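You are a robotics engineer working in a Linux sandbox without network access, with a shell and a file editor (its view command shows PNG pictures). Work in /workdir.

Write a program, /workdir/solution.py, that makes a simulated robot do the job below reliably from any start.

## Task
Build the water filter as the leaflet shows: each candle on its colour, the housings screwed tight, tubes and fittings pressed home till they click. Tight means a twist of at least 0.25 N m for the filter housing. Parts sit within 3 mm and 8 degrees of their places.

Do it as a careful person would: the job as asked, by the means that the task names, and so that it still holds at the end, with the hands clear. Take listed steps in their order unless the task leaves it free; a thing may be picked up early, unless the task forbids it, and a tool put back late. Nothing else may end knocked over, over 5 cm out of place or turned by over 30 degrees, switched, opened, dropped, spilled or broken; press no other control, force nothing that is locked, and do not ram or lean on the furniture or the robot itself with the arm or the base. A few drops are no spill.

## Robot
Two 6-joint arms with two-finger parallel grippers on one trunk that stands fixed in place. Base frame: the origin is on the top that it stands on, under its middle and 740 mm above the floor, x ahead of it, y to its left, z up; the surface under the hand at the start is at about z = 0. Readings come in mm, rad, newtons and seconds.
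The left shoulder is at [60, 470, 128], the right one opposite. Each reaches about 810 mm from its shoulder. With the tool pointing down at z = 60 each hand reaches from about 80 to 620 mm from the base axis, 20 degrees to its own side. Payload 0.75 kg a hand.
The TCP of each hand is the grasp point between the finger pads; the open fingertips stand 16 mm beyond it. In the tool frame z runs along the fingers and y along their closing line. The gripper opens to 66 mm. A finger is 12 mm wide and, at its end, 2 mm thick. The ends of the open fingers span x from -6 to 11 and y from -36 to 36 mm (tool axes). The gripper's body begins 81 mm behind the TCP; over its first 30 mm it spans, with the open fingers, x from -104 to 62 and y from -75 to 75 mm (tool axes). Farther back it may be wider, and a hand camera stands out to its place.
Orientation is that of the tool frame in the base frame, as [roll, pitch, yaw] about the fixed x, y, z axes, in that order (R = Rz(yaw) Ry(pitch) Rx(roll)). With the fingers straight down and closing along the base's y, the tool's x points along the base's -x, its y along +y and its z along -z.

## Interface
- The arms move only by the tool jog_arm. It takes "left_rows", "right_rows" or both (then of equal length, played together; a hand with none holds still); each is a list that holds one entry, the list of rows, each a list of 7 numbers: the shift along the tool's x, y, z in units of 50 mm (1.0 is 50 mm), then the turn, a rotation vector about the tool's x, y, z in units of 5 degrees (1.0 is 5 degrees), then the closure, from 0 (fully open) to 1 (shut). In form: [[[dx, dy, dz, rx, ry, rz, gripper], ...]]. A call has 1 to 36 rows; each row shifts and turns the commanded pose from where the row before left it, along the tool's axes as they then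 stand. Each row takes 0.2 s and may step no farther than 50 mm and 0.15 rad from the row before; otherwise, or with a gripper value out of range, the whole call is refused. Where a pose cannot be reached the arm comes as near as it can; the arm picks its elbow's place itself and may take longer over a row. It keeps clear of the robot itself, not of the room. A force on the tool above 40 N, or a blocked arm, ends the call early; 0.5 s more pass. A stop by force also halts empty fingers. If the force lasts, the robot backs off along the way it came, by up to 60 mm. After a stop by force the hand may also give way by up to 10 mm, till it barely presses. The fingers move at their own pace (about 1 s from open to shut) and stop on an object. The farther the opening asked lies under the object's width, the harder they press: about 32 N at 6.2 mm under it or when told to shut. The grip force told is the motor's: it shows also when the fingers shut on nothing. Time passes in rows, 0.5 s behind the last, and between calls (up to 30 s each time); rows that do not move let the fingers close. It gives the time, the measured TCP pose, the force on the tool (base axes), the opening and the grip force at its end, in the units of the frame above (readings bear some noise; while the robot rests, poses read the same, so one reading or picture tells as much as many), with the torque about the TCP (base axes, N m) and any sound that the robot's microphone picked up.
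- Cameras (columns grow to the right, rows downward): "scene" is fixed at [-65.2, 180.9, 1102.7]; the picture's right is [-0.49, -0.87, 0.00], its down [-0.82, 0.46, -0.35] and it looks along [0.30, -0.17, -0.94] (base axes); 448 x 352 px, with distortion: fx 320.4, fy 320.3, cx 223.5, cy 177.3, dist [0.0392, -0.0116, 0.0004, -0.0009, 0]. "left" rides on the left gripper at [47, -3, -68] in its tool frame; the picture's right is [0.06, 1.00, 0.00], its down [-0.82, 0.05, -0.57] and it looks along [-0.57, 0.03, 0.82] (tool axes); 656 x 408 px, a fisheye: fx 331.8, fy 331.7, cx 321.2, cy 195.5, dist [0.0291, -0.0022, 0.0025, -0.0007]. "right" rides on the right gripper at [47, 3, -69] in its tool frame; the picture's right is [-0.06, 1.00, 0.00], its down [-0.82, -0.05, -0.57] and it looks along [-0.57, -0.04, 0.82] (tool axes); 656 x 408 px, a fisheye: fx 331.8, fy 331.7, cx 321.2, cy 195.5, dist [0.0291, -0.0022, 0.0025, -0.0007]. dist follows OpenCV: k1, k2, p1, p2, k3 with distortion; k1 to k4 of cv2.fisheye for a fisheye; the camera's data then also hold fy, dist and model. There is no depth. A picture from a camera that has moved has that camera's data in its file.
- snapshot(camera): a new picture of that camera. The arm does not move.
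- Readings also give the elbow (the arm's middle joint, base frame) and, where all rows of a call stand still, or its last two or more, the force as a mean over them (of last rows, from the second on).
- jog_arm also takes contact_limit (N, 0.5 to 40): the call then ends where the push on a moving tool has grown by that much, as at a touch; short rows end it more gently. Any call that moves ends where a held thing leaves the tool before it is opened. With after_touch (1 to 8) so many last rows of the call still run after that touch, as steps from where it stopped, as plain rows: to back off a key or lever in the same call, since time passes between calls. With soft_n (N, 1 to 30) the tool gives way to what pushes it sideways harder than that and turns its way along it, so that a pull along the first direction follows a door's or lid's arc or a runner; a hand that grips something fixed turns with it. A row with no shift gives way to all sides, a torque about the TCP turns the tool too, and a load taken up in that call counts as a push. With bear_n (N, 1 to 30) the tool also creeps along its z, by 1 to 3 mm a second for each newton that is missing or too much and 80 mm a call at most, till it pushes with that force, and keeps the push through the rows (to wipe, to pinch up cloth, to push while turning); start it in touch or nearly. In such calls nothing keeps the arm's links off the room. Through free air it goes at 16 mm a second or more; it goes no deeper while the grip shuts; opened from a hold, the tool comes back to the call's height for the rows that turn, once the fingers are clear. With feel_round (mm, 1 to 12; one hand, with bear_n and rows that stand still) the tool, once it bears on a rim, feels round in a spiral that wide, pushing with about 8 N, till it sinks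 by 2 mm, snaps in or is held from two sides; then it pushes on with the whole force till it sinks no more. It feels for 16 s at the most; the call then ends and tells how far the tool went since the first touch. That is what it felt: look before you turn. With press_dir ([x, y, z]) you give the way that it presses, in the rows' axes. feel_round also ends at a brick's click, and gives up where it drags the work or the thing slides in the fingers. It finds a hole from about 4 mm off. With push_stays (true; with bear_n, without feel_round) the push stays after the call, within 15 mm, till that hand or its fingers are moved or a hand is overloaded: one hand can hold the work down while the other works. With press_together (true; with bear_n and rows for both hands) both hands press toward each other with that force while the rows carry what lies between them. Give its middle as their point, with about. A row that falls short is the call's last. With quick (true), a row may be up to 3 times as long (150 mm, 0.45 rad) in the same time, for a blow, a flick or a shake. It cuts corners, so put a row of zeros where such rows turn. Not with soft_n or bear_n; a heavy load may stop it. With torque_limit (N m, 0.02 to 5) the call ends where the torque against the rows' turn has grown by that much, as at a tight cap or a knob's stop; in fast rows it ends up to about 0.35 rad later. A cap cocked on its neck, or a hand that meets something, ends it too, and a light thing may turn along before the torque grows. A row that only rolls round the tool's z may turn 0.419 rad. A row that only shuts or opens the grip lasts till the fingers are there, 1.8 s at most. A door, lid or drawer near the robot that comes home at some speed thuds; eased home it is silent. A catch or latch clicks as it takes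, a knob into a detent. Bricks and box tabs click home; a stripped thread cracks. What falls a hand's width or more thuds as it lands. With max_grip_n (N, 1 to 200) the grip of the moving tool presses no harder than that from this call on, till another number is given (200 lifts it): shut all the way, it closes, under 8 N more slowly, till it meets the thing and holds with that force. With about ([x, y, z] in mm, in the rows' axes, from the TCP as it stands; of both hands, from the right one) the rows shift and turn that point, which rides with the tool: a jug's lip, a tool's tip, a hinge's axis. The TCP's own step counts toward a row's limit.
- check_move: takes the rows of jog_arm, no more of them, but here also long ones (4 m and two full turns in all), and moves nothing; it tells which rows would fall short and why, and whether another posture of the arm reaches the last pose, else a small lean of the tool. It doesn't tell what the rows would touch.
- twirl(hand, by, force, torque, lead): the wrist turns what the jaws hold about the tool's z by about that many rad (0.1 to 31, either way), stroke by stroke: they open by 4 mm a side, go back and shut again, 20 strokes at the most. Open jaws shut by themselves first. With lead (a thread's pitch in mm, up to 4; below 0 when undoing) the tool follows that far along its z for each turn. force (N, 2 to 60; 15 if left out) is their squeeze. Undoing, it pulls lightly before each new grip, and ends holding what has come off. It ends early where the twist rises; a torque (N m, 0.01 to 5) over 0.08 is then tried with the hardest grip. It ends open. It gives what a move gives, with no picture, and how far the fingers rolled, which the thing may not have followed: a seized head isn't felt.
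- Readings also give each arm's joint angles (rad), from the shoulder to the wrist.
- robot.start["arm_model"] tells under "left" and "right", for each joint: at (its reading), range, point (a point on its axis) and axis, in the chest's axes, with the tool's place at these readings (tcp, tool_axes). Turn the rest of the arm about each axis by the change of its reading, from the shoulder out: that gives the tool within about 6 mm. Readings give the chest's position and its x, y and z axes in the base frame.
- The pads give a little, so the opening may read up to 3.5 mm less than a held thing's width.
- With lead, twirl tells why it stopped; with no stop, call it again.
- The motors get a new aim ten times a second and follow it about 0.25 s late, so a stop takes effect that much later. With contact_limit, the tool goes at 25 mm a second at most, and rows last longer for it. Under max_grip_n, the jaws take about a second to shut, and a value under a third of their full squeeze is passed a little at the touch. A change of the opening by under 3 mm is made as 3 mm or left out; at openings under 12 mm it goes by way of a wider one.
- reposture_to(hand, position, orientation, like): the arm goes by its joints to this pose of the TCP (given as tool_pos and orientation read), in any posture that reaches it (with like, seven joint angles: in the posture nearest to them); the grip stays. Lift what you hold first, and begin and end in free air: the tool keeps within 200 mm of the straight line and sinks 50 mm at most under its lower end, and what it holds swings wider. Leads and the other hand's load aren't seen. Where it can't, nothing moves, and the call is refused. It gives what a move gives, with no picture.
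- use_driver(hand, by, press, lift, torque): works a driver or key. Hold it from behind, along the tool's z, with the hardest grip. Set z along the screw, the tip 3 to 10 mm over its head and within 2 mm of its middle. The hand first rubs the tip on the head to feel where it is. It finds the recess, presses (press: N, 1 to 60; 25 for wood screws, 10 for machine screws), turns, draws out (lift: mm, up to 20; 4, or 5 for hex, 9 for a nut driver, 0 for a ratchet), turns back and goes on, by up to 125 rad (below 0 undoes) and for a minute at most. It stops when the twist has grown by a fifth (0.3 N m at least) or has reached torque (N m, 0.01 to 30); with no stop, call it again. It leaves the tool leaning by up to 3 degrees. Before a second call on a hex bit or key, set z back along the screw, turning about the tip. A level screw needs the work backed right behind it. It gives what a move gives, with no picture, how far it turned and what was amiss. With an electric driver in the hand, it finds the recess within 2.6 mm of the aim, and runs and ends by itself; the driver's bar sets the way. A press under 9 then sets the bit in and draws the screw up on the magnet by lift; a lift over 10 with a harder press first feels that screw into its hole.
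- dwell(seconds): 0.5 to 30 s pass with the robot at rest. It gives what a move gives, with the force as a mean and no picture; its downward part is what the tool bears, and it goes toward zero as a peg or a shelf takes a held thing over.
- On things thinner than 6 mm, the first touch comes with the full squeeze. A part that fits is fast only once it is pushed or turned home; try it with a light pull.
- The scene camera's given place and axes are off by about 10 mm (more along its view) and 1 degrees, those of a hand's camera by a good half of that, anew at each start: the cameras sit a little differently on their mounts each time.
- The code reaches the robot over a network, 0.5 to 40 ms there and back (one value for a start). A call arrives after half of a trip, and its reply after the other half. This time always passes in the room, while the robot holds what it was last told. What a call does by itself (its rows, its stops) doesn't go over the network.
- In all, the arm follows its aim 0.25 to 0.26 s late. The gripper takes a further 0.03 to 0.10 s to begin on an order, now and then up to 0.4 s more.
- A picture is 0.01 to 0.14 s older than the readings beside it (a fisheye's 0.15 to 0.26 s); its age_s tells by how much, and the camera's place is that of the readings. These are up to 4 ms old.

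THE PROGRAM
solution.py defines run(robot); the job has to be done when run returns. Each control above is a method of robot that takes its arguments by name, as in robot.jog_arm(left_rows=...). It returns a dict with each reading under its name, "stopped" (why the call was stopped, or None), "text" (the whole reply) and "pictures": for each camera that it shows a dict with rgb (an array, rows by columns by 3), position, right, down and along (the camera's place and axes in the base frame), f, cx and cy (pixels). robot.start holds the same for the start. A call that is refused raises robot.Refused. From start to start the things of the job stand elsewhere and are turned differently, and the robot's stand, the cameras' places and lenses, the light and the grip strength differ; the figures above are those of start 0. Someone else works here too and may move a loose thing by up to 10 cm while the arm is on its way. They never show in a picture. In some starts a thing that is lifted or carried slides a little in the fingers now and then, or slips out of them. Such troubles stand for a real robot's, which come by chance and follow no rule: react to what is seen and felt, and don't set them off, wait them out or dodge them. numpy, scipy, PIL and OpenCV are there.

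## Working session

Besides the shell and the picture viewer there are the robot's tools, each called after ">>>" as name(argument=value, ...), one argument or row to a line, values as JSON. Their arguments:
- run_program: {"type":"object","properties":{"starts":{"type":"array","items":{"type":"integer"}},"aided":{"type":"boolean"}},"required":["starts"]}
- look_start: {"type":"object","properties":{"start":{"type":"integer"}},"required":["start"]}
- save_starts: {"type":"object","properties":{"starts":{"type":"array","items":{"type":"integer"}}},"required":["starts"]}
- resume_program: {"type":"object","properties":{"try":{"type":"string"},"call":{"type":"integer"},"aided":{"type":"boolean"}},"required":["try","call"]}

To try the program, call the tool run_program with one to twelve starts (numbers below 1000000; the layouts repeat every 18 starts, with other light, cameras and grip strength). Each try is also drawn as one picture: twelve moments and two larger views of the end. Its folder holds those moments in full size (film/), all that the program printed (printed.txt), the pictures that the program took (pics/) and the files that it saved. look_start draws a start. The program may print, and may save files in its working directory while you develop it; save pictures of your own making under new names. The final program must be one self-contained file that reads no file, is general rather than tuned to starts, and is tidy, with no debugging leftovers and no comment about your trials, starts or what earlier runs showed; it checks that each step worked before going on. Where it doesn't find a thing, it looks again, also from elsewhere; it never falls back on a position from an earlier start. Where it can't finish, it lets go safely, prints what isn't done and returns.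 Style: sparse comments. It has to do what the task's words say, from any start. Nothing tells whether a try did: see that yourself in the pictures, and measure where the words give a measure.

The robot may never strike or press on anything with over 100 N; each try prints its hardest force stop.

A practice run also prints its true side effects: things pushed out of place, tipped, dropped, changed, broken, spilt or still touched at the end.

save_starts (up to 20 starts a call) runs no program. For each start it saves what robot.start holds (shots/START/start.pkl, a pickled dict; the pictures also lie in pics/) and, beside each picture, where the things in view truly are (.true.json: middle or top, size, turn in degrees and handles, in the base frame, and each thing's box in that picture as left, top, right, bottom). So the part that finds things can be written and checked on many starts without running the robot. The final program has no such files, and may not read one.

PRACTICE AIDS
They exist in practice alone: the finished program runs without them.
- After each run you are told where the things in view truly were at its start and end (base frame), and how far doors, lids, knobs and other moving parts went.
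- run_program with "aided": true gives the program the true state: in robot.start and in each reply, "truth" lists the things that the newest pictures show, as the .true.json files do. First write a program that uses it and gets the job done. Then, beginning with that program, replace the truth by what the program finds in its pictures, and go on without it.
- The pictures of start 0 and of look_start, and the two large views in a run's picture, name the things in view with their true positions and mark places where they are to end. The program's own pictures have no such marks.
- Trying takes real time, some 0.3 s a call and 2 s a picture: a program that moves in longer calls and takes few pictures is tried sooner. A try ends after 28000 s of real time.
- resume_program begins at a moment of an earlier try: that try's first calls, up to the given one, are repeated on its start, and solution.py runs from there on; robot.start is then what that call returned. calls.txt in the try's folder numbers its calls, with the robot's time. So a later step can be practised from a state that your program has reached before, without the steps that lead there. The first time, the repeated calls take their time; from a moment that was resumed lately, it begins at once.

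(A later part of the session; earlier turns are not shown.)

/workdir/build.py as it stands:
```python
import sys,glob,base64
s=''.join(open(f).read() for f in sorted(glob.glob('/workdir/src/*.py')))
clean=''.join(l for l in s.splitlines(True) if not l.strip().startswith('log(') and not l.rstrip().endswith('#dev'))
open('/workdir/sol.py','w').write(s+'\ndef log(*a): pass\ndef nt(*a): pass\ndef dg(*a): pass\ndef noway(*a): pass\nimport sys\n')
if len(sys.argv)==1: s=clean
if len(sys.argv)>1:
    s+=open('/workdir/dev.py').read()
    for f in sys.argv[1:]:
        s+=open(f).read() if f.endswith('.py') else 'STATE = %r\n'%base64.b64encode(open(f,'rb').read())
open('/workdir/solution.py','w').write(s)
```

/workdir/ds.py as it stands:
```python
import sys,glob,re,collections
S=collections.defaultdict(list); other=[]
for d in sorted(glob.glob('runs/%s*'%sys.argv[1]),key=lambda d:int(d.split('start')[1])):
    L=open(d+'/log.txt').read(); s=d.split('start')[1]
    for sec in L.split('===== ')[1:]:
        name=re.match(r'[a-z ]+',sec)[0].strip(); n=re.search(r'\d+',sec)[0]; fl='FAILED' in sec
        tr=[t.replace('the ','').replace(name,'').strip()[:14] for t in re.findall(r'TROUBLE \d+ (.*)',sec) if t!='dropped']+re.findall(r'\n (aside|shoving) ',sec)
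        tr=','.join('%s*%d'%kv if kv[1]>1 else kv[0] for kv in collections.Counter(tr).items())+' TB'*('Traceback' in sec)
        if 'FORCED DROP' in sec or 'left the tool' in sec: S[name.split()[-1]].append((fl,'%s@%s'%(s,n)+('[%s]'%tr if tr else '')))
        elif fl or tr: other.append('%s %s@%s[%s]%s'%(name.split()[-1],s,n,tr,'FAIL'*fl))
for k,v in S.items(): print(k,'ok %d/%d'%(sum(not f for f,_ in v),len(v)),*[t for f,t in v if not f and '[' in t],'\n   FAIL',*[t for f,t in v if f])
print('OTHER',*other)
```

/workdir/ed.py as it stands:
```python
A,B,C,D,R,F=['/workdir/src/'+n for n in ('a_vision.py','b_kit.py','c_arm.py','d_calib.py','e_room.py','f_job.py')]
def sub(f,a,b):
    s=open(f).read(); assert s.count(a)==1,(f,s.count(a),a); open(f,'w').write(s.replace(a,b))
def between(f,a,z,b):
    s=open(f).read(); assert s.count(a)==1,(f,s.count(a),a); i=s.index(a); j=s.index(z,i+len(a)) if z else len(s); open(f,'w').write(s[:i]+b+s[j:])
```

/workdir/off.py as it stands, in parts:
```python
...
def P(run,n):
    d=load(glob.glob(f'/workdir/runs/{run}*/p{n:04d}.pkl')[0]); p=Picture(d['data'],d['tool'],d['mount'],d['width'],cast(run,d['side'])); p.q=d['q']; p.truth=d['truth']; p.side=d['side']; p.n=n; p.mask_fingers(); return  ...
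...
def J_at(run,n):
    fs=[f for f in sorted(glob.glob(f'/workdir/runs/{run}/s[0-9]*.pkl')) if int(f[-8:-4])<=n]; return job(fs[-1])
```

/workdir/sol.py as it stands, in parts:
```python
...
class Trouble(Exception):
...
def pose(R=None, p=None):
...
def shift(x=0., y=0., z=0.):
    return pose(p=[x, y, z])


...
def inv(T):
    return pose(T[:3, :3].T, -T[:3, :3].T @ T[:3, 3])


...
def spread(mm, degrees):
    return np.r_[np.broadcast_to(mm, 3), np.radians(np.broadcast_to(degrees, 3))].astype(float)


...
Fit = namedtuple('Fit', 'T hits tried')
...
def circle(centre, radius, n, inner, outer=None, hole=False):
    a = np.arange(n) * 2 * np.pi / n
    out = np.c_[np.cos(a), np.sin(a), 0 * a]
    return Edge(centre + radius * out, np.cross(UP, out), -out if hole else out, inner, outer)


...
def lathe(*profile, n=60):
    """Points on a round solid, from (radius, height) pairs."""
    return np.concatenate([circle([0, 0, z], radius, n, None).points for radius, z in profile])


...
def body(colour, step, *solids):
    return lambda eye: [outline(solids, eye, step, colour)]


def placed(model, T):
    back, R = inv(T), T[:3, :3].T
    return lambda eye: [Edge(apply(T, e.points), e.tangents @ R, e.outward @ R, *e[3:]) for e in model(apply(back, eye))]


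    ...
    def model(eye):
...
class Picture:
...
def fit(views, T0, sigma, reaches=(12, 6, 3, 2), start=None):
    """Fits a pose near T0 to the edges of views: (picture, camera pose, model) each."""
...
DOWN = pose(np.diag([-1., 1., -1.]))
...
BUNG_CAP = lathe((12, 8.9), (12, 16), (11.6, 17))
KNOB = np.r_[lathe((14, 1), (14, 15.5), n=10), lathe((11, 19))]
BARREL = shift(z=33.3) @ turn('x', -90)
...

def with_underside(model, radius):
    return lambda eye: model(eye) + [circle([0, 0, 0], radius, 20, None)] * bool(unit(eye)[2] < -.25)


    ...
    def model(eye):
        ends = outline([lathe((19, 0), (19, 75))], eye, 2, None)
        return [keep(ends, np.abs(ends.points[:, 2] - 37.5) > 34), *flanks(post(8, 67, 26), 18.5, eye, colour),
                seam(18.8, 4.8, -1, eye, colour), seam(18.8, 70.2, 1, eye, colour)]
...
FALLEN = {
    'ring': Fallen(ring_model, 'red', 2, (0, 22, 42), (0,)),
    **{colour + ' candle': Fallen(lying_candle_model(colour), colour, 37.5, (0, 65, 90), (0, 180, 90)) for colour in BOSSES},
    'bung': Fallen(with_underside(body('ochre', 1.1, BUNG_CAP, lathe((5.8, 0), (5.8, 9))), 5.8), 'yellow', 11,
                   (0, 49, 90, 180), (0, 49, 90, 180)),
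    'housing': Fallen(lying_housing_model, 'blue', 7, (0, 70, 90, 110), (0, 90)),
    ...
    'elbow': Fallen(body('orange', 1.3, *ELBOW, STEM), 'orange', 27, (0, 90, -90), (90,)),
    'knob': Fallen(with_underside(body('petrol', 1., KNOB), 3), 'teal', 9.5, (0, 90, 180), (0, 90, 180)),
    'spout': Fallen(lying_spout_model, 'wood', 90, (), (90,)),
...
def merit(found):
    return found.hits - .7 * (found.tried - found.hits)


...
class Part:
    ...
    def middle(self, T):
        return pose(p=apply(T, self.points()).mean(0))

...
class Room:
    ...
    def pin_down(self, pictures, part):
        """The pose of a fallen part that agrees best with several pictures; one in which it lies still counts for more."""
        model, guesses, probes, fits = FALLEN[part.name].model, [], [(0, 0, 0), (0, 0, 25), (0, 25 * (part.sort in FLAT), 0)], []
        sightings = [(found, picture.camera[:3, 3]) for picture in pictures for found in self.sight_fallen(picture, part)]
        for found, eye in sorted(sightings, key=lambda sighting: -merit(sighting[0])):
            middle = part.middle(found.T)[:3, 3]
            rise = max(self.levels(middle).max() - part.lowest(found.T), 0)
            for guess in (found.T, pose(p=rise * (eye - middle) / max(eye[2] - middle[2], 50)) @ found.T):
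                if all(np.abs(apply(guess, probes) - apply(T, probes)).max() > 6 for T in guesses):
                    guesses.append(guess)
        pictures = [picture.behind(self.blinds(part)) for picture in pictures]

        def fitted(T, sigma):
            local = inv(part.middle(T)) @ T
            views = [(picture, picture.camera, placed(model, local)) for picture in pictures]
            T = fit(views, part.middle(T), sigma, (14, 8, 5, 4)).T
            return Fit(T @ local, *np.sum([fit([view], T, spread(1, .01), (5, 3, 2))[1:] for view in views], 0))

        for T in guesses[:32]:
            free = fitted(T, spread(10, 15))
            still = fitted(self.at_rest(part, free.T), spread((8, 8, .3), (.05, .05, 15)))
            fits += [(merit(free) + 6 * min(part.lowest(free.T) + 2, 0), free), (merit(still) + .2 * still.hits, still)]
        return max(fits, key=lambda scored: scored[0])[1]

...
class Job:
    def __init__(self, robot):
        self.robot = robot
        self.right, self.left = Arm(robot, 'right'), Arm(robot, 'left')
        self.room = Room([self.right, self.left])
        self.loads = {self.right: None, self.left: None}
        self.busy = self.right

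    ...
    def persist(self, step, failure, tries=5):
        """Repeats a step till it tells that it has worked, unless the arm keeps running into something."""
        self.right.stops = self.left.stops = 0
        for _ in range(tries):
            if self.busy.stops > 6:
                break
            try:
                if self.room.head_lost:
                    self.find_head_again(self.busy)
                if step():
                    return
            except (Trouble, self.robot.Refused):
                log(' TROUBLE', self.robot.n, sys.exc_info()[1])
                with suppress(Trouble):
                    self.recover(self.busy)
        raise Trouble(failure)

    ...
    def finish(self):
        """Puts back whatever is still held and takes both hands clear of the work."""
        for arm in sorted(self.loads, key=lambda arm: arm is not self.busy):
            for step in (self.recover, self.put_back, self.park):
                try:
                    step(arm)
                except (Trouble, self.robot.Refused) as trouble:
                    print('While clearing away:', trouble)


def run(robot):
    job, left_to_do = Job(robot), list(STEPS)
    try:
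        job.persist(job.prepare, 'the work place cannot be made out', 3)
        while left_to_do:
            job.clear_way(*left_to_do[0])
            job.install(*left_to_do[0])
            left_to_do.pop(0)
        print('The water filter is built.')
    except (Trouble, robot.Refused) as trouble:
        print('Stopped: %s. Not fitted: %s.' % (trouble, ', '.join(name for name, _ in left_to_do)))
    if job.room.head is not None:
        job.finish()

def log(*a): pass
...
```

View /workdir/v/a.png

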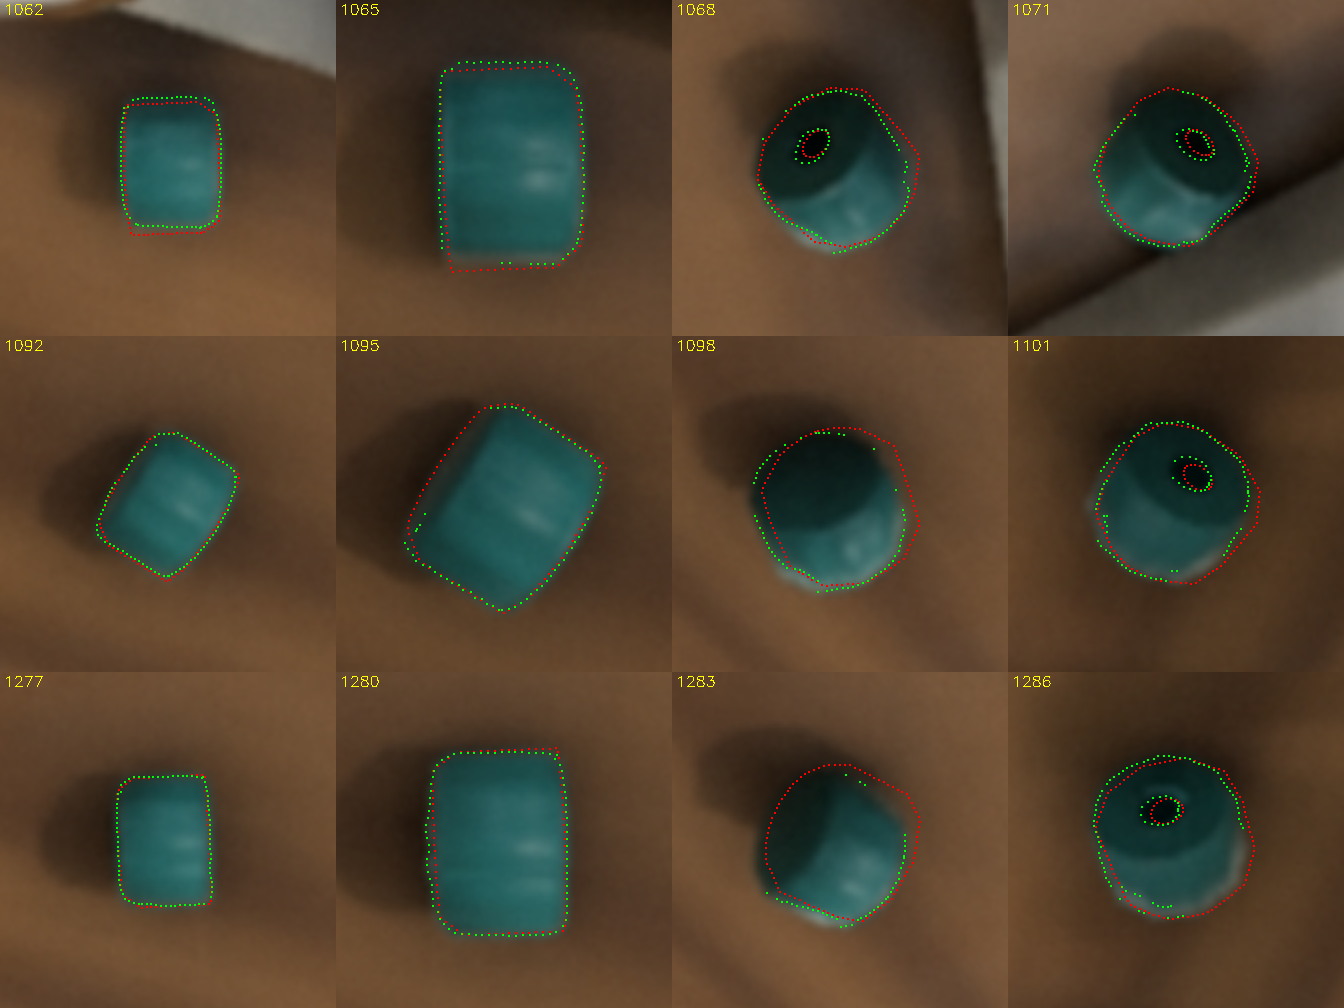

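```bash
cd /workdir && cat > e2.py <<'EOF'
from ed import *
sub(B,'''def with_underside(model, radius):
    return lambda eye: model(eye) + [circle([0, 0, 0], radius, 20, None)]''','''def with_underside(model, radius, n=20):
    return lambda eye: model(eye) + [circle([0, 0, 0], radius, n, None)]''')
sub(B,"with_underside(body('petrol', 1., KNOB), 3)","with_underside(body('petrol', 1., KNOB), 4.1, 70)")
sub(B,"KNOB = np.r_[lathe((14, 1), (14, 15.5), n=10), lathe((11, 19))]","KNOB = np.r_[lathe((14, 2), (14, 15.5), n=10), lathe((12, 0), (11, 19))]")
sub(R,'''            for guess in (found.T, pose(p=rise * (eye - middle) / max(eye[2] - middle[2], 50)) @ found.T):
''','''            flipped = [found.T @ shift(z=19) @ DOWN] * (part.sort == 'knob')
            for guess in (found.T, pose(p=rise * (eye - middle) / max(eye[2] - middle[2], 50)) @ found.T, *flipped):
''')
EOF
python3 e2.py && python3 build.py exp.py && grep -n "^DOWN" src/*.py && cat > t15.py <<'EOF'
from off import *
for run,ns in (('044_start201',(1062,1065,1068,1071)),('044_start201',(1092,1095,1098,1101)),('044_start201',(1243,1246,1249,1252)),('044_start201',(1277,1280,1283,1286)),('044_start200',(1153,1156,1159,1162)),('044_start194',(967,970,973,976))):
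    J=J_at(run,ns[0]); part=next(p for p in J.room.parts if p.name=='knob'); part.lost=True; part.T=None
    ps=[P(run,n) for n in ns]; f=J.room.pin_down(ps,part); out=[]
    for T in (f.T,f.T@shift(z=19)@DOWN):
        local=inv(part.middle(T))@T; views=[(p,p.camera,placed(FALLEN['knob'].model,local)) for p in ps]
        g=fit(views,part.middle(T),spread((8,8,.3),(.05,.05,15)),(14,8,5,4))
        per=[fit([v],g.T,spread(1,.01),(5,3,2))[1:] for v in views]; out+=[per,round(merit(Fit(0,*np.sum(per,0))))]
    print(ns[-1],f.T[:3,2],*out)
EOF
python3 t15.py
```

```text
src/b_kit.py:5:DOWN = pose(np.diag([-1., 1., -1.]))
1071 [-0.33  0.94 -0.  ] [(85, 87), (66, 88), (120, 164), (148, 164)] 360 [(87, 87), (65, 88), (60, 94), (78, 94)] 239
1101 [-0.24 -0.97  0.  ] [(80, 88), (63, 89), (73, 94), (136, 164)] 294 [(78, 88), (61, 89), (69, 164), (71, 94)] 170
1252 [ 0.  0. -1.] [(136, 163), (135, 163), (119, 164), (138, 164)] 440 [(67, 93), (63, 93), (50, 94), (69, 94)] 162
1286 [ 0.34 -0.94 -0.  ] [(80, 87), (80, 87), (37, 92), (90, 164)] 187 [(86, 87), (73, 87), (37, 163), (56, 94)] 127
1162 [-0.  0.  1.] [(71, 94), (66, 94), (78, 94), (59, 94)] 203 [(72, 165), (65, 165), (77, 164), (62, 165)] 8Traceback (most recent call last):
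  File "/workdir/t15.py", line 4, in <module>
    ps=[P(run,n) for n in ns]; f=J.room.pin_down(ps,part); out=[]
        ~^^^^^^^
  File "/workdir/off.py", line 15, in P
    d=load(glob.glob(f'/workdir/runs/{run}*/p{n:04d}.pkl')[0]); p=Picture(d['data'],d['tool'],d['mount'],d['width'],cast(run,d['side'])); p.q=d['q']; p.truth=d['truth']; p.side=d['side']; p.n=n; p.mask_fingers(); return p
           ~~~~~~~~~~~~~~~~~~~~~~~~~~~~~~~~~~~~~~~~~~~~~~~^^^
IndexError: list index out of range
```

```bash
cd /workdir && cat > e2.py <<'EOF'
from ed import *
sub(F,'''        self.robot = robot
        self.right, self.left''','''        self.robot, self.faults = robot, (Trouble, robot.Refused, ValueError, cv2.error)
        self.right, self.left''')
sub(F,'''            except (Trouble, self.robot.Refused):
                log(' TROUBLE', self.robot.n, sys.exc_info()[1])''','''            except self.faults:
                log(' TROUBLE', self.robot.n, sys.exc_info()[1] if sys.exc_info()[0] is Trouble else traceback.format_exc())''')
sub(F,"except (Trouble, self.robot.Refused) as trouble:","except self.faults as trouble:")
sub(F,"except (Trouble, robot.Refused) as trouble:","except job.faults as trouble:")
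EOF
python3 e2.py && sed -i "s/\\\\nimport sys\\\\n/\\\\nimport sys, traceback\\\\n/" build.py && grep -n traceback build.py | cut -c1-80; python3 build.py exp.py && rm -rf runs/044_start19[02-9]
```

```text
4:open('/workdir/sol.py','w').write(s+'\ndef log(*a): pass\ndef nt(*a): pass\nde
```

>>> run_program(
  starts=[193,1102,1199,1104,1067,1169,1016,1028,1131,1125,1128,1085],
  aided=true,
)

```text
start 193: the program ran to its end; ended at 1316 s after 1021 calls; force stops 0; side effects: none; picture: runs/055_start193/film.png
truly, at the start (base frame, mm): sealing ring middle [207.0, -471.0, 18.0], turned -91.0 degrees; sediment candle middle [385.0, -99.0, 38.0], turned -98.0 degrees; candle bung middle [195.0, -581.0, 14.0], turned -87.0 degrees; sealing ring middle [295.0, -472.0, 18.0], turned -91.0 degrees; carbon candle middle [456.0, -93.0, 38.0], turned -85.0 degrees; candle bung middle [253.0, -577.0, 14.0], turned -87.0 degrees; sealing ring middle [383.0, -473.0, 18.0], turned -91.0 degrees; mineral candle middle [391.0, -39.0, 38.0], turned -90.0 degrees; candle bung middle [311.0, -574.0, 14.0], turned -87.0 degrees; filter housing middle [419.0, -181.0, 50.0], turned -84.0 degrees; filter housing middle [397.0, -263.0, 50.0], turned -87.0 degrees; filter housing middle [444.0, -358.0, 50.0], turned -117.0 degrees; link tube middle [244.0, 128.0, 32.0], turned -95.0 degrees; link tube middle [294.0, 124.0, 32.0], turned -95.0 degrees; inlet elbow middle [385.0, 100.0, 25.0], turned -95.0 degrees; pressure gauge middle [353.0, 145.0, 26.0], turned -95.0 degrees
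truly, at the end (base frame, mm): sealing ring middle [284.0, -90.0, 32.0], turned -29.0 degrees; sediment candle middle [284.0, -91.0, 82.0], turned -121.0 degrees; candle bung middle [284.0, -91.0, 120.0], turned -177.0 degrees; sealing ring middle [288.0, -180.0, 32.0], turned -44.0 degrees; carbon candle middle [287.0, -180.0, 82.0], turned -72.0 degrees; candle bung middle [288.0, -180.0, 120.0], turned -103.0 degrees; sealing ring middle [292.0, -270.0, 32.0], turned -52.0 degrees; mineral candle middle [292.0, -270.0, 82.0], turned -107.0 degrees; candle bung middle [293.0, -269.0, 120.0], turned -95.0 degrees; filter housing middle [292.0, -270.0, 84.0], turned -76.0 degrees; filter housing middle [284.0, -90.0, 84.0], turned -73.0 degrees; filter housing middle [288.0, -180.0, 84.0], turned -90.0 degrees; link tube middle [223.0, -229.0, 57.0], turned -88.0 degrees; link tube middle [219.0, -139.0, 57.0], turned -88.0 degrees; inlet elbow middle [281.0, -25.0, 51.0], turned -87.0 degrees; pressure gauge middle [216.0, -63.0, 51.0], turned -89.0 degrees

start 1102: the program ran to its end; ended at 1319 s after 1074 calls; force stops 0; side effects: none; picture: runs/055_start1102/film.png
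truly, at the start (base frame, mm): sealing ring middle [240.0, -451.0, 18.0], turned -97.0 degrees; sediment candle middle [389.0, -117.0, 38.0], turned -97.0 degrees; candle bung middle [164.0, -557.0, 14.0], turned -94.0 degrees; sealing ring middle [328.0, -461.0, 18.0], turned -97.0 degrees; carbon candle middle [378.0, 23.0, 38.0], turned -95.0 degrees; candle bung middle [222.0, -561.0, 14.0], turned -94.0 degrees; sealing ring middle [415.0, -472.0, 18.0], turned -97.0 degrees; mineral candle middle [423.0, -36.0, 38.0], turned -102.0 degrees; candle bung middle [280.0, -566.0, 14.0], turned -94.0 degrees; filter housing middle [408.0, -197.0, 50.0], turned -85.0 degrees; filter housing middle [405.0, -275.0, 50.0], turned -98.0 degrees; filter housing middle [451.0, -357.0, 50.0], turned -88.0 degrees; link tube middle [231.0, 116.0, 32.0], turned -87.0 degrees; link tube middle [281.0, 119.0, 32.0], turned -87.0 degrees; inlet elbow middle [374.0, 108.0, 25.0], turned -87.0 degrees; pressure gauge middle [336.0, 148.0, 26.0], turned -87.0 degrees
truly, at the end (base frame, mm): sealing ring middle [301.0, -85.0, 32.0], turned -32.0 degrees; sediment candle middle [301.0, -85.0, 82.0], turned -112.0 degrees; candle bung middle [301.0, -85.0, 120.0], turned 168.0 degrees; sealing ring middle [302.0, -175.0, 32.0], turned -57.0 degrees; carbon candle middle [302.0, -176.0, 82.0], turned -101.0 degrees; candle bung middle [303.0, -176.0, 120.0], turned -123.0 degrees; sealing ring middle [302.0, -265.0, 32.0], turned -61.0 degrees; mineral candle middle [303.0, -265.0, 82.0], turned -103.0 degrees; candle bung middle [303.0, -265.0, 120.0], turned -126.0 degrees; filter housing middle [303.0, -265.0, 84.0], turned -73.0 degrees; filter housing middle [301.0,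 -85.0, 84.0], turned -153.0 degrees; filter housing middle [302.0, -175.0, 84.0], turned -49.0 degrees; link tube middle [235.0, -222.0, 57.0], turned -89.0 degrees; link tube middle [235.0, -132.0, 57.0], turned -90.0 degrees; inlet elbow middle [301.0, -20.0, 51.0], turned -89.0 degrees; pressure gauge middle [234.0, -56.0, 51.0], turned -88.0 degrees

start 1199: the program ran to its end; ended at 1175 s after 858 calls; force stops 0; side effects: none; picture: runs/055_start1199/film.png
truly, at the start (base frame, mm): sealing ring middle [240.0, -486.0, 18.0], turned -89.0 degrees; sediment candle middle [408.0, -134.0, 38.0], turned -90.0 degrees; candle bung middle [245.0, -592.0, 14.0], turned -73.0 degrees; sealing ring middle [328.0, -484.0, 18.0], turned -89.0 degrees; carbon candle middle [451.0, 17.0, 38.0], turned -80.0 degrees; candle bung middle [301.0, -575.0, 14.0], turned -73.0 degrees; sealing ring middle [416.0, -481.0, 18.0], turned -89.0 degrees; mineral candle middle [418.0, -57.0, 38.0], turned -98.0 degrees; candle bung middle [356.0, -559.0, 14.0], turned -73.0 degrees; filter housing middle [418.0, -217.0, 50.0], turned -81.0 degrees; filter housing middle [419.0, -302.0, 50.0], turned -75.0 degrees; filter housing middle [395.0, -400.0, 50.0], turned -87.0 degrees; link tube middle [230.0, 118.0, 32.0], turned -87.0 degrees; link tube middle [279.0, 120.0, 32.0], turned -87.0 degrees; inlet elbow middle [373.0, 109.0, 25.0], turned -87.0 degrees; pressure gauge middle [335.0, 149.0, 26.0], turned -87.0 degrees
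truly, at the end (base frame, mm): sealing ring middle [297.0, -110.0, 32.0], turned -30.0 degrees; sediment candle middle [297.0, -110.0, 82.0], turned -89.0 degrees; candle bung middle [297.0, -110.0, 120.0], turned -147.0 degrees; sealing ring middle [299.0, -200.0, 32.0], turned -26.0 degrees; carbon candle middle [299.0, -200.0, 82.0], turned -92.0 degrees; candle bung middle [299.0, -200.0, 120.0], turned -89.0 degrees; sealing ring middle [301.0, -290.0, 32.0], turned -31.0 degrees; mineral candle middle [301.0, -290.0, 82.0], turned -112.0 degrees; candle bung middle [301.0, -290.0, 120.0], turned -105.0 degrees; filter housing middle [301.0, -290.0, 84.0], turned -89.0 degrees; filter housing middle [299.0, -200.0, 84.0], turned -78.0 degrees; filter housing middle [297.0, -110.0, 84.0], turned -47.0 degrees; link tube middle [233.0, -247.0, 57.0], turned -89.0 degrees; link tube middle [231.0, -157.0, 57.0], turned -89.0 degrees; inlet elbow middle [296.0, -45.0, 51.0], turned -89.0 degrees; pressure gauge middle [229.0, -82.0, 51.0], turned -89.0 degrees

start 1104: the program ran to its end; ended at 1220 s after 906 calls; force stops 0; side effects: none; picture: runs/055_start1104/film.png
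truly, at the start (base frame, mm): sealing ring middle [277.0, -460.0, 18.0], turned -84.0 degrees; sediment candle middle [381.0, -113.0, 38.0], turned -82.0 degrees; candle bung middle [191.0, -537.0, 14.0], turned -84.0 degrees; sealing ring middle [365.0, -451.0, 18.0], turned -84.0 degrees; carbon candle middle [374.0, 44.0, 38.0], turned -123.0 degrees; candle bung middle [249.0, -531.0, 14.0], turned -84.0 degrees; sealing ring middle [453.0, -443.0, 18.0], turned -84.0 degrees; mineral candle middle [390.0, -42.0, 38.0], turned -73.0 degrees; candle bung middle [306.0, -525.0, 14.0], turned -84.0 degrees; filter housing middle [410.0, -183.0, 50.0], turned -83.0 degrees; filter housing middle [412.0, -263.0, 50.0], turned -90.0 degrees; filter housing middle [417.0, -367.0, 50.0], turned -79.0 degrees; link tube middle [84.0, 80.0, 32.0], turned -90.0 degrees; link tube middle [134.0, 79.0, 32.0], turned -90.0 degrees; inlet elbow middle [227.0, 62.0, 25.0], turned -90.0 degrees; pressure gauge middle [191.0, 104.0, 26.0], turned -90.0 degrees
truly, at the end (base frame, mm): sealing ring middle [294.0, -78.0, 32.0], turned -28.0 degrees; sediment candle middle [294.0, -79.0, 82.0], turned -93.0 degrees; candle bung middle [294.0, -79.0, 121.0], turned 61.0 degrees; sealing ring middle [298.0, -168.0, 32.0], turned -57.0 degrees; carbon candle middle [299.0, -167.0, 82.0], turned -152.0 degrees; candle bung middle [299.0, -168.0, 120.0], turned -77.0 degrees; sealing ring middle [303.0, -258.0, 32.0], turned -25.0 degrees; mineral candle middle [303.0, -257.0, 82.0], turned -86.0 degrees; candle bung middle [303.0, -257.0, 120.0], turned -103.0 degrees; filter housing middle [303.0, -258.0, 84.0], turned -83.0 degrees; filter housing middle [298.0, -168.0,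 84.0], turned -97.0 degrees; filter housing middle [294.0, -78.0, 84.0], turned -36.0 degrees; link tube middle [234.0, -217.0, 57.0], turned -88.0 degrees; link tube middle [230.0, -127.0, 57.0], turned -87.0 degrees; inlet elbow middle [291.0, -13.0, 51.0], turned -87.0 degrees; pressure gauge middle [226.0, -51.0, 51.0], turned -85.0 degrees

start 1067: the program ran to its end; ended at 1304 s after 958 calls; force stops 0; side effects: none; picture: runs/055_start1067/film.png
truly, at the start (base frame, mm): sealing ring middle [293.0, -440.0, 18.0], turned -84.0 degrees; sediment candle middle [453.0, -64.0, 38.0], turned -83.0 degrees; candle bung middle [252.0, -543.0, 14.0], turned -72.0 degrees; sealing ring middle [381.0, -430.0, 18.0], turned -84.0 degrees; carbon candle middle [429.0, 81.0, 38.0], turned -58.0 degrees; candle bung middle [307.0, -525.0, 14.0], turned -72.0 degrees; sealing ring middle [468.0, -420.0, 18.0], turned -84.0 degrees; mineral candle middle [437.0, -1.0, 38.0], turned -68.0 degrees; candle bung middle [362.0, -508.0, 14.0], turned -72.0 degrees; filter housing middle [424.0, -158.0, 50.0], turned -69.0 degrees; filter housing middle [467.0, -248.0, 50.0], turned -95.0 degrees; filter housing middle [458.0, -341.0, 50.0], turned -94.0 degrees; link tube middle [285.0, 169.0, 32.0], turned -87.0 degrees; link tube middle [335.0, 171.0, 32.0], turned -87.0 degrees; inlet elbow middle [429.0, 159.0, 25.0], turned -87.0 degrees; pressure gauge middle [391.0, 199.0, 26.0], turned -87.0 degrees
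truly, at the end (base frame, mm): sediment candle middle [345.0, -61.0, 82.0], turned -93.0 degrees; candle bung middle [345.0, -61.0, 120.0], turned 156.0 degrees; carbon candle middle [325.0, -149.0, 82.0], turned -101.0 degrees; candle bung middle [326.0, -149.0, 120.0], turned -145.0 degrees; sealing ring middle [306.0, -237.0, 32.0], turned -41.0 degrees; mineral candle middle [306.0, -237.0, 82.0], turned -98.0 degrees; candle bung middle [306.0, -237.0, 120.0], turned -114.0 degrees; filter housing middle [306.0, -237.0, 84.0], turned -38.0 degrees; filter housing middle [326.0, -149.0, 84.0], turned -104.0 degrees; filter housing middle [345.0, -61.0, 84.0], turned -97.0 degrees; link tube middle [251.0, -178.0, 57.0], turned 77.0 degrees; link tube middle [270.0, -91.0, 57.0], turned -102.0 degrees; inlet elbow middle [359.0, 2.0, 51.0], turned -102.0 degrees; pressure gauge middle [286.0, -17.0, 51.0], turned -103.0 degrees; filter spout middle [286.0, -323.0, 113.0], turned -104.0 degrees; flow knob middle [234.0, -252.0, 46.0], turned -60.0 degrees

start 1169: the program ran to its end; ended at 1186 s after 888 calls; force stops 0; side effects: none; picture: runs/055_start1169/film.png
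truly, at the start (base frame, mm): sealing ring middle [287.0, -469.0, 18.0], turned -91.0 degrees; sediment candle middle [381.0, -118.0, 38.0], turned -94.0 degrees; candle bung middle [228.0, -582.0, 14.0], turned -74.0 degrees; sealing ring middle [375.0, -470.0, 18.0], turned -91.0 degrees; carbon candle middle [280.0, 29.0, 38.0], turned -111.0 degrees; candle bung middle [283.0, -566.0, 14.0], turned -74.0 degrees; sealing ring middle [463.0, -471.0, 18.0], turned -91.0 degrees; mineral candle middle [410.0, -55.0, 38.0], turned -81.0 degrees; candle bung middle [339.0, -549.0, 14.0], turned -74.0 degrees; filter housing middle [405.0, -196.0, 50.0], turned -84.0 degrees; filter housing middle [401.0, -295.0, 50.0], turned -96.0 degrees; filter housing middle [416.0, -381.0, 50.0], turned -88.0 degrees; link tube middle [289.0, 118.0, 32.0], turned -83.0 degrees; link tube middle [339.0, 124.0, 32.0], turned -83.0 degrees; inlet elbow middle [433.0, 118.0, 25.0], turned -83.0 degrees; pressure gauge middle [392.0, 156.0, 26.0], turned -83.0 degrees
truly, at the end (base frame, mm): sealing ring middle [299.0, -96.0, 32.0], turned -40.0 degrees; sediment candle middle [299.0, -97.0, 82.0], turned -104.0 degrees; candle bung middle [299.0, -96.0, 120.0], turned 3.0 degrees; sealing ring middle [303.0, -186.0, 32.0], turned -26.0 degrees; carbon candle middle [303.0, -187.0, 82.0], turned -134.0 degrees; candle bung middle [304.0, -186.0, 120.0], turned -83.0 degrees; sealing ring middle [308.0, -276.0, 32.0], turned -56.0 degrees; mineral candle middle [308.0, -276.0, 82.0], turned -77.0 degrees; candle bung middle [308.0, -275.0, 120.0], turned -102.0 degrees; filter housing middle [308.0, -276.0, 84.0], turned -69.0 degrees; filter housing middle [303.0, -186.0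, 84.0], turned -86.0 degrees; filter housing middle [299.0, -96.0, 84.0], turned -83.0 degrees; link tube middle [239.0, -235.0, 57.0], turned -87.0 degrees; link tube middle [234.0, -145.0, 57.0], turned -87.0 degrees; inlet elbow middle [296.0, -31.0, 51.0], turned -87.0 degrees; pressure gauge middle [230.0, -69.0, 51.0], turned -87.0 degrees

start 1016: the program ran to its end; ended at 1306 s after 1005 calls; force stops 0; side effects: none; picture: runs/055_start1016/film.png
truly, at the start (base frame, mm): sealing ring middle [220.0, -461.0, 18.0], turned -91.0 degrees; sediment candle middle [408.0, -128.0, 38.0], turned -97.0 degrees; candle bung middle [168.0, -583.0, 14.0], turned -73.0 degrees; sealing ring middle [308.0, -462.0, 18.0], turned -91.0 degrees; carbon candle middle [391.0, 46.0, 38.0], turned -103.0 degrees; candle bung middle [224.0, -566.0, 14.0], turned -73.0 degrees; sealing ring middle [396.0, -464.0, 18.0], turned -91.0 degrees; mineral candle middle [415.0, -71.0, 38.0], turned -92.0 degrees; candle bung middle [279.0, -549.0, 14.0], turned -73.0 degrees; filter housing middle [401.0, -204.0, 50.0], turned -98.0 degrees; filter housing middle [404.0, -311.0, 50.0], turned -83.0 degrees; filter housing middle [404.0, -392.0, 50.0], turned -91.0 degrees; link tube middle [121.0, 56.0, 32.0], turned -71.0 degrees; link tube middle [168.0, 72.0, 32.0], turned -71.0 degrees; inlet elbow middle [261.0, 87.0, 25.0], turned -71.0 degrees; pressure gauge middle [214.0, 115.0, 26.0], turned -71.0 degrees
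truly, at the end (base frame, mm): sealing ring middle [305.0, -99.0, 32.0], turned -8.0 degrees; sediment candle middle [305.0, -99.0, 82.0], turned -105.0 degrees; candle bung middle [305.0, -99.0, 120.0], turned -136.0 degrees; sealing ring middle [304.0, -189.0, 32.0], turned -45.0 degrees; carbon candle middle [304.0, -189.0, 82.0], turned -126.0 degrees; candle bung middle [304.0, -189.0, 120.0], turned -59.0 degrees; sealing ring middle [304.0, -279.0, 32.0], turned -88.0 degrees; mineral candle middle [304.0, -279.0, 82.0], turned -106.0 degrees; candle bung middle [304.0, -278.0, 120.0], turned -101.0 degrees; filter housing middle [304.0, -279.0, 84.0], turned -75.0 degrees; filter housing middle [305.0, -189.0, 84.0], turned -57.0 degrees; filter housing middle [305.0, -99.0, 84.0], turned -96.0 degrees; link tube middle [237.0, -234.0, 57.0], turned -90.0 degrees; link tube middle [238.0, -144.0, 57.0], turned -90.0 degrees; inlet elbow middle [305.0, -34.0, 51.0], turned -90.0 degrees; pressure gauge middle [238.0, -69.0, 51.0], turned -90.0 degrees

start 1028: the program ran to its end; ended at 1166 s after 870 calls; force stops 0; side effects: none; picture: runs/055_start1028/film.png
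truly, at the start (base frame, mm): sealing ring middle [286.0, -446.0, 18.0], turned -87.0 degrees; sediment candle middle [396.0, -102.0, 38.0], turned -88.0 degrees; candle bung middle [189.0, -528.0, 14.0], turned -90.0 degrees; sealing ring middle [374.0, -441.0, 18.0], turned -87.0 degrees; carbon candle middle [379.0, 38.0, 38.0], turned -84.0 degrees; candle bung middle [247.0, -528.0, 14.0], turned -90.0 degrees; sealing ring middle [462.0, -437.0, 18.0], turned -87.0 degrees; mineral candle middle [372.0, -43.0, 38.0], turned -68.0 degrees; candle bung middle [305.0, -528.0, 14.0], turned -90.0 degrees; filter housing middle [396.0, -170.0, 50.0], turned -101.0 degrees; filter housing middle [400.0, -270.0, 50.0], turned -81.0 degrees; filter housing middle [397.0, -358.0, 50.0], turned -88.0 degrees; link tube middle [117.0, 96.0, 32.0], turned -97.0 degrees; link tube middle [166.0, 90.0, 32.0], turned -97.0 degrees; inlet elbow middle [257.0, 63.0, 25.0], turned -97.0 degrees; pressure gauge middle [226.0, 109.0, 26.0], turned -97.0 degrees
truly, at the end (base frame, mm): sealing ring middle [284.0, -76.0, 32.0], turned -46.0 degrees; sediment candle middle [285.0, -76.0, 82.0], turned -100.0 degrees; candle bung middle [285.0, -76.0, 120.0], turned 46.0 degrees; sealing ring middle [288.0, -166.0, 32.0], turned -74.0 degrees; carbon candle middle [288.0, -165.0, 82.0], turned -115.0 degrees; candle bung middle [289.0, -165.0, 120.0], turned -100.0 degrees; sealing ring middle [291.0, -256.0, 32.0], turned -57.0 degrees; mineral candle middle [291.0, -256.0, 82.0], turned -81.0 degrees; candle bung middle [291.0, -255.0, 120.0], turned -105.0 degrees; filter housing middle [290.0, -256.0, 84.0], turned -105.0 degrees; filter housing middle [288.0, -166.0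, 84.0], turned -70.0 degrees; filter housing middle [285.0, -76.0, 84.0], turned -75.0 degrees; link tube middle [222.0, -214.0, 57.0], turned -88.0 degrees; link tube middle [219.0, -124.0, 57.0], turned -89.0 degrees; inlet elbow middle [283.0, -11.0, 51.0], turned -89.0 degrees; pressure gauge middle [217.0, -48.0, 51.0], turned -87.0 degrees

start 1131: the program ran to its end; ended at 1267 s after 957 calls; force stops 0; side effects: none; picture: runs/055_start1131/film.png
truly, at the start (base frame, mm): sealing ring middle [284.0, -464.0, 18.0], turned -85.0 degrees; sediment candle middle [392.0, -55.0, 38.0], turned -88.0 degrees; candle bung middle [173.0, -570.0, 14.0], turned -85.0 degrees; sealing ring middle [372.0, -455.0, 18.0], turned -85.0 degrees; carbon candle middle [458.0, 15.0, 38.0], turned -79.0 degrees; candle bung middle [231.0, -565.0, 14.0], turned -85.0 degrees; sealing ring middle [459.0, -447.0, 18.0], turned -85.0 degrees; mineral candle middle [453.0, -42.0, 38.0], turned -90.0 degrees; candle bung middle [289.0, -560.0, 14.0], turned -85.0 degrees; filter housing middle [404.0, -179.0, 50.0], turned -85.0 degrees; filter housing middle [415.0, -257.0, 50.0], turned -96.0 degrees; filter housing middle [457.0, -345.0, 50.0], turned -74.0 degrees; link tube middle [260.0, 119.0, 32.0], turned -87.0 degrees; link tube middle [310.0, 121.0, 32.0], turned -87.0 degrees; inlet elbow middle [404.0, 110.0, 25.0], turned -87.0 degrees; pressure gauge middle [366.0, 150.0, 26.0], turned -87.0 degrees
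truly, at the end (base frame, mm): sealing ring middle [306.0, -92.0, 32.0], turned -29.0 degrees; sediment candle middle [305.0, -92.0, 82.0], turned -90.0 degrees; candle bung middle [305.0, -92.0, 120.0], turned -157.0 degrees; sealing ring middle [313.0, -182.0, 32.0], turned -41.0 degrees; carbon candle middle [313.0, -182.0, 82.0], turned -121.0 degrees; candle bung middle [314.0, -181.0, 120.0], turned -92.0 degrees; sealing ring middle [321.0, -271.0, 32.0], turned -42.0 degrees; mineral candle middle [321.0, -271.0, 82.0], turned -100.0 degrees; candle bung middle [322.0, -270.0, 120.0], turned -109.0 degrees; filter housing middle [321.0, -271.0, 84.0], turned -71.0 degrees; filter housing middle [306.0, -92.0, 84.0], turned -111.0 degrees; filter housing middle [313.0, -182.0, 84.0], turned -57.0 degrees; link tube middle [251.0, -233.0, 57.0], turned -85.0 degrees; link tube middle [243.0, -143.0, 57.0], turned -86.0 degrees; inlet elbow middle [300.0, -27.0, 51.0], turned -85.0 degrees; pressure gauge middle [236.0, -68.0, 51.0], turned -85.0 degrees

start 1125: the program ran to its end; ended at 1159 s after 908 calls; force stops 0; side effects: none; picture: runs/055_start1125/film.png
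truly, at the start (base frame, mm): sealing ring middle [198.0, -441.0, 18.0], turned -88.0 degrees; sediment candle middle [456.0, -116.0, 38.0], turned -92.0 degrees; candle bung middle [269.0, -547.0, 14.0], turned -81.0 degrees; sealing ring middle [286.0, -439.0, 18.0], turned -88.0 degrees; carbon candle middle [423.0, 31.0, 38.0], turned -100.0 degrees; candle bung middle [326.0, -538.0, 14.0], turned -81.0 degrees; sealing ring middle [374.0, -436.0, 18.0], turned -88.0 degrees; mineral candle middle [391.0, -33.0, 38.0], turned -78.0 degrees; candle bung middle [384.0, -529.0, 14.0], turned -81.0 degrees; filter housing middle [470.0, -181.0, 50.0], turned -85.0 degrees; filter housing middle [423.0, -264.0, 50.0], turned -84.0 degrees; filter housing middle [454.0, -375.0, 50.0], turned -86.0 degrees; link tube middle [214.0, 156.0, 32.0], turned -97.0 degrees; link tube middle [263.0, 149.0, 32.0], turned -97.0 degrees; inlet elbow middle [353.0, 121.0, 25.0], turned -97.0 degrees; pressure gauge middle [323.0, 167.0, 26.0], turned -97.0 degrees
truly, at the end (base frame, mm): sealing ring middle [313.0, -71.0, 32.0], turned -59.0 degrees; sediment candle middle [312.0, -70.0, 82.0], turned -114.0 degrees; candle bung middle [313.0, -71.0, 120.0], turned 14.0 degrees; sealing ring middle [318.0, -160.0, 32.0], turned -35.0 degrees; carbon candle middle [317.0, -160.0, 82.0], turned -99.0 degrees; candle bung middle [317.0, -161.0, 120.0], turned -76.0 degrees; sealing ring middle [323.0, -251.0, 32.0], turned -60.0 degrees; mineral candle middle [323.0, -250.0, 82.0], turned -105.0 degrees; candle bung middle [324.0, -250.0, 120.0], turned -105.0 degrees; filter housing middle [323.0, -250.0, 84.0], turned -90.0 degrees; filter housing middle [318.0, -160.0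, 84.0], turned -74.0 degrees; filter housing middle [313.0, -71.0, 84.0], turned -33.0 degrees; link tube middle [254.0, -210.0, 57.0], turned -87.0 degrees; link tube middle [248.0, -120.0, 57.0], turned -87.0 degrees; inlet elbow middle [309.0, -6.0, 51.0], turned -86.0 degrees; pressure gauge middle [244.0, -44.0, 51.0], turned -86.0 degrees

start 1128: the program ran to its end; ended at 1199 s after 922 calls; force stops 0; side effects: none; picture: runs/055_start1128/film.png
truly, at the start (base frame, mm): sealing ring middle [236.0, -454.0, 18.0], turned -87.0 degrees; sediment candle middle [405.0, -103.0, 38.0], turned -87.0 degrees; candle bung middle [260.0, -570.0, 14.0], turned -89.0 degrees; sealing ring middle [324.0, -450.0, 18.0], turned -87.0 degrees; carbon candle middle [404.0, 56.0, 38.0], turned -97.0 degrees; candle bung middle [318.0, -569.0, 14.0], turned -89.0 degrees; sealing ring middle [412.0, -446.0, 18.0], turned -87.0 degrees; mineral candle middle [408.0, -22.0, 38.0], turned -83.0 degrees; candle bung middle [376.0, -568.0, 14.0], turned -89.0 degrees; filter housing middle [413.0, -180.0, 50.0], turned -92.0 degrees; filter housing middle [398.0, -275.0, 50.0], turned -87.0 degrees; filter housing middle [407.0, -361.0, 50.0], turned -87.0 degrees; link tube middle [124.0, 68.0, 32.0], turned -80.0 degrees; link tube middle [173.0, 77.0, 32.0], turned -80.0 degrees; inlet elbow middle [268.0, 77.0, 25.0], turned -80.0 degrees; pressure gauge middle [225.0, 112.0, 26.0], turned -80.0 degrees
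truly, at the end (base frame, mm): sealing ring middle [303.0, -79.0, 32.0], turned -42.0 degrees; sediment candle middle [303.0, -79.0, 82.0], turned -99.0 degrees; candle bung middle [302.0, -79.0, 120.0], turned 168.0 degrees; sealing ring middle [307.0, -169.0, 32.0], turned -37.0 degrees; carbon candle middle [307.0, -169.0, 82.0], turned -141.0 degrees; candle bung middle [307.0, -170.0, 120.0], turned -119.0 degrees; sealing ring middle [312.0, -259.0, 32.0], turned -27.0 degrees; mineral candle middle [311.0, -259.0, 82.0], turned -96.0 degrees; candle bung middle [311.0, -259.0, 120.0], turned -115.0 degrees; filter housing middle [312.0, -259.0, 84.0], turned -79.0 degrees; filter housing middle [308.0, -169.0, 84.0], turned -72.0 degrees; filter housing middle [303.0, -79.0, 84.0], turned -72.0 degrees; link tube middle [243.0, -216.0, 57.0], turned 93.0 degrees; link tube middle [239.0, -128.0, 57.0], turned -87.0 degrees; inlet elbow middle [300.0, -14.0, 51.0], turned -86.0 degrees; pressure gauge middle [235.0, -52.0, 51.0], turned -87.0 degrees

start 1085: the program ran to its end; ended at 1342 s after 999 calls; force stops 0; side effects: none; picture: runs/055_start1085/film.png
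truly, at the start (base frame, mm): sealing ring middle [293.0, -440.0, 18.0], turned -84.0 degrees; sediment candle middle [453.0, -64.0, 38.0], turned -83.0 degrees; candle bung middle [252.0, -543.0, 14.0], turned -72.0 degrees; sealing ring middle [381.0, -430.0, 18.0], turned -84.0 degrees; carbon candle middle [429.0, 81.0, 38.0], turned -58.0 degrees; candle bung middle [307.0, -525.0, 14.0], turned -72.0 degrees; sealing ring middle [468.0, -420.0, 18.0], turned -84.0 degrees; mineral candle middle [437.0, -1.0, 38.0], turned -68.0 degrees; candle bung middle [362.0, -508.0, 14.0], turned -72.0 degrees; filter housing middle [424.0, -158.0, 50.0], turned -69.0 degrees; filter housing middle [467.0, -248.0, 50.0], turned -95.0 degrees; filter housing middle [458.0, -341.0, 50.0], turned -94.0 degrees; link tube middle [285.0, 169.0, 32.0], turned -87.0 degrees; link tube middle [335.0, 171.0, 32.0], turned -87.0 degrees; inlet elbow middle [429.0, 159.0, 25.0], turned -87.0 degrees; pressure gauge middle [391.0, 199.0, 26.0], turned -87.0 degrees
truly, at the end (base frame, mm): sealing ring middle [317.0, -63.0, 32.0], turned -55.0 degrees; sediment candle middle [317.0, -63.0, 82.0], turned -77.0 degrees; candle bung middle [317.0, -63.0, 120.0], turned 173.0 degrees; sealing ring middle [325.0, -152.0, 32.0], turned -45.0 degrees; carbon candle middle [325.0, -152.0, 82.0], turned -84.0 degrees; candle bung middle [325.0, -153.0, 120.0], turned -83.0 degrees; sealing ring middle [333.0, -242.0, 32.0], turned -23.0 degrees; mineral candle middle [333.0, -242.0, 82.0], turned -82.0 degrees; candle bung middle [332.0, -242.0, 120.0], turned -85.0 degrees; filter housing middle [333.0, -242.0, 84.0], turned -51.0 degrees; filter housing middle [325.0, -153.0,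 84.0], turned -84.0 degrees; filter housing middle [317.0, -63.0, 84.0], turned -89.0 degrees; link tube middle [262.0, -204.0, 57.0], turned -85.0 degrees; link tube middle [255.0, -114.0, 57.0], turned -84.0 degrees; inlet elbow middle [312.0, 2.0, 51.0], turned -84.0 degrees; pressure gauge middle [248.0, -39.0, 51.0], turned -84.0 degrees
```

```bash
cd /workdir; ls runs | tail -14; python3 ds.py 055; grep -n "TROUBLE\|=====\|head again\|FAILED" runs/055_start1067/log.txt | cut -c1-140
```

```text
044_start200
044_start201
055_start1016
055_start1028
055_start1067
055_start1085
055_start1102
055_start1104
055_start1125
055_start1128
055_start1131
055_start1169
055_start1199
055_start193
ring ok 1/1 193@64[right arm was ] 
   FAIL
housing ok 1/1 1067@620[right arm was ] 
   FAIL
gauge ok 1/1 1104@714[left arm was s] 
   FAIL
OTHER housing 193@627[is not where i] housing 1067@504[head is not wh] housing 1104@389[is not where i]
2:===== ring 64 77.6
17:===== ring 101 115.2
39:===== ring 161 180.0
54:===== cream candle 196 219.1
76:===== black candle 236 264.7
97:===== green candle 270 301.8
119:===== slide 305
123:===== bung 310 342.2
146:===== bung 345 382.9
167:===== bung 380 424.2
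188:===== housing 419 466.9
217:===== housing 504 604.1
249: TROUBLE 600 the head is not where it was
250: head again 604 [  0.95  -3.19  -0.56  -0.05   0.01 -17.83] 311 563
260:===== housing 620 782.7
267: TROUBLE 633 the right arm was stopped on its way
299:===== tube 731 960.5
320:===== tube 765 1010.0
341:===== gauge 796 1067.4
362:===== fetch spout 825
376:===== elbow 864 1180.4
398:===== spout 897 1224.9
417:===== knob 921 1251.0
```

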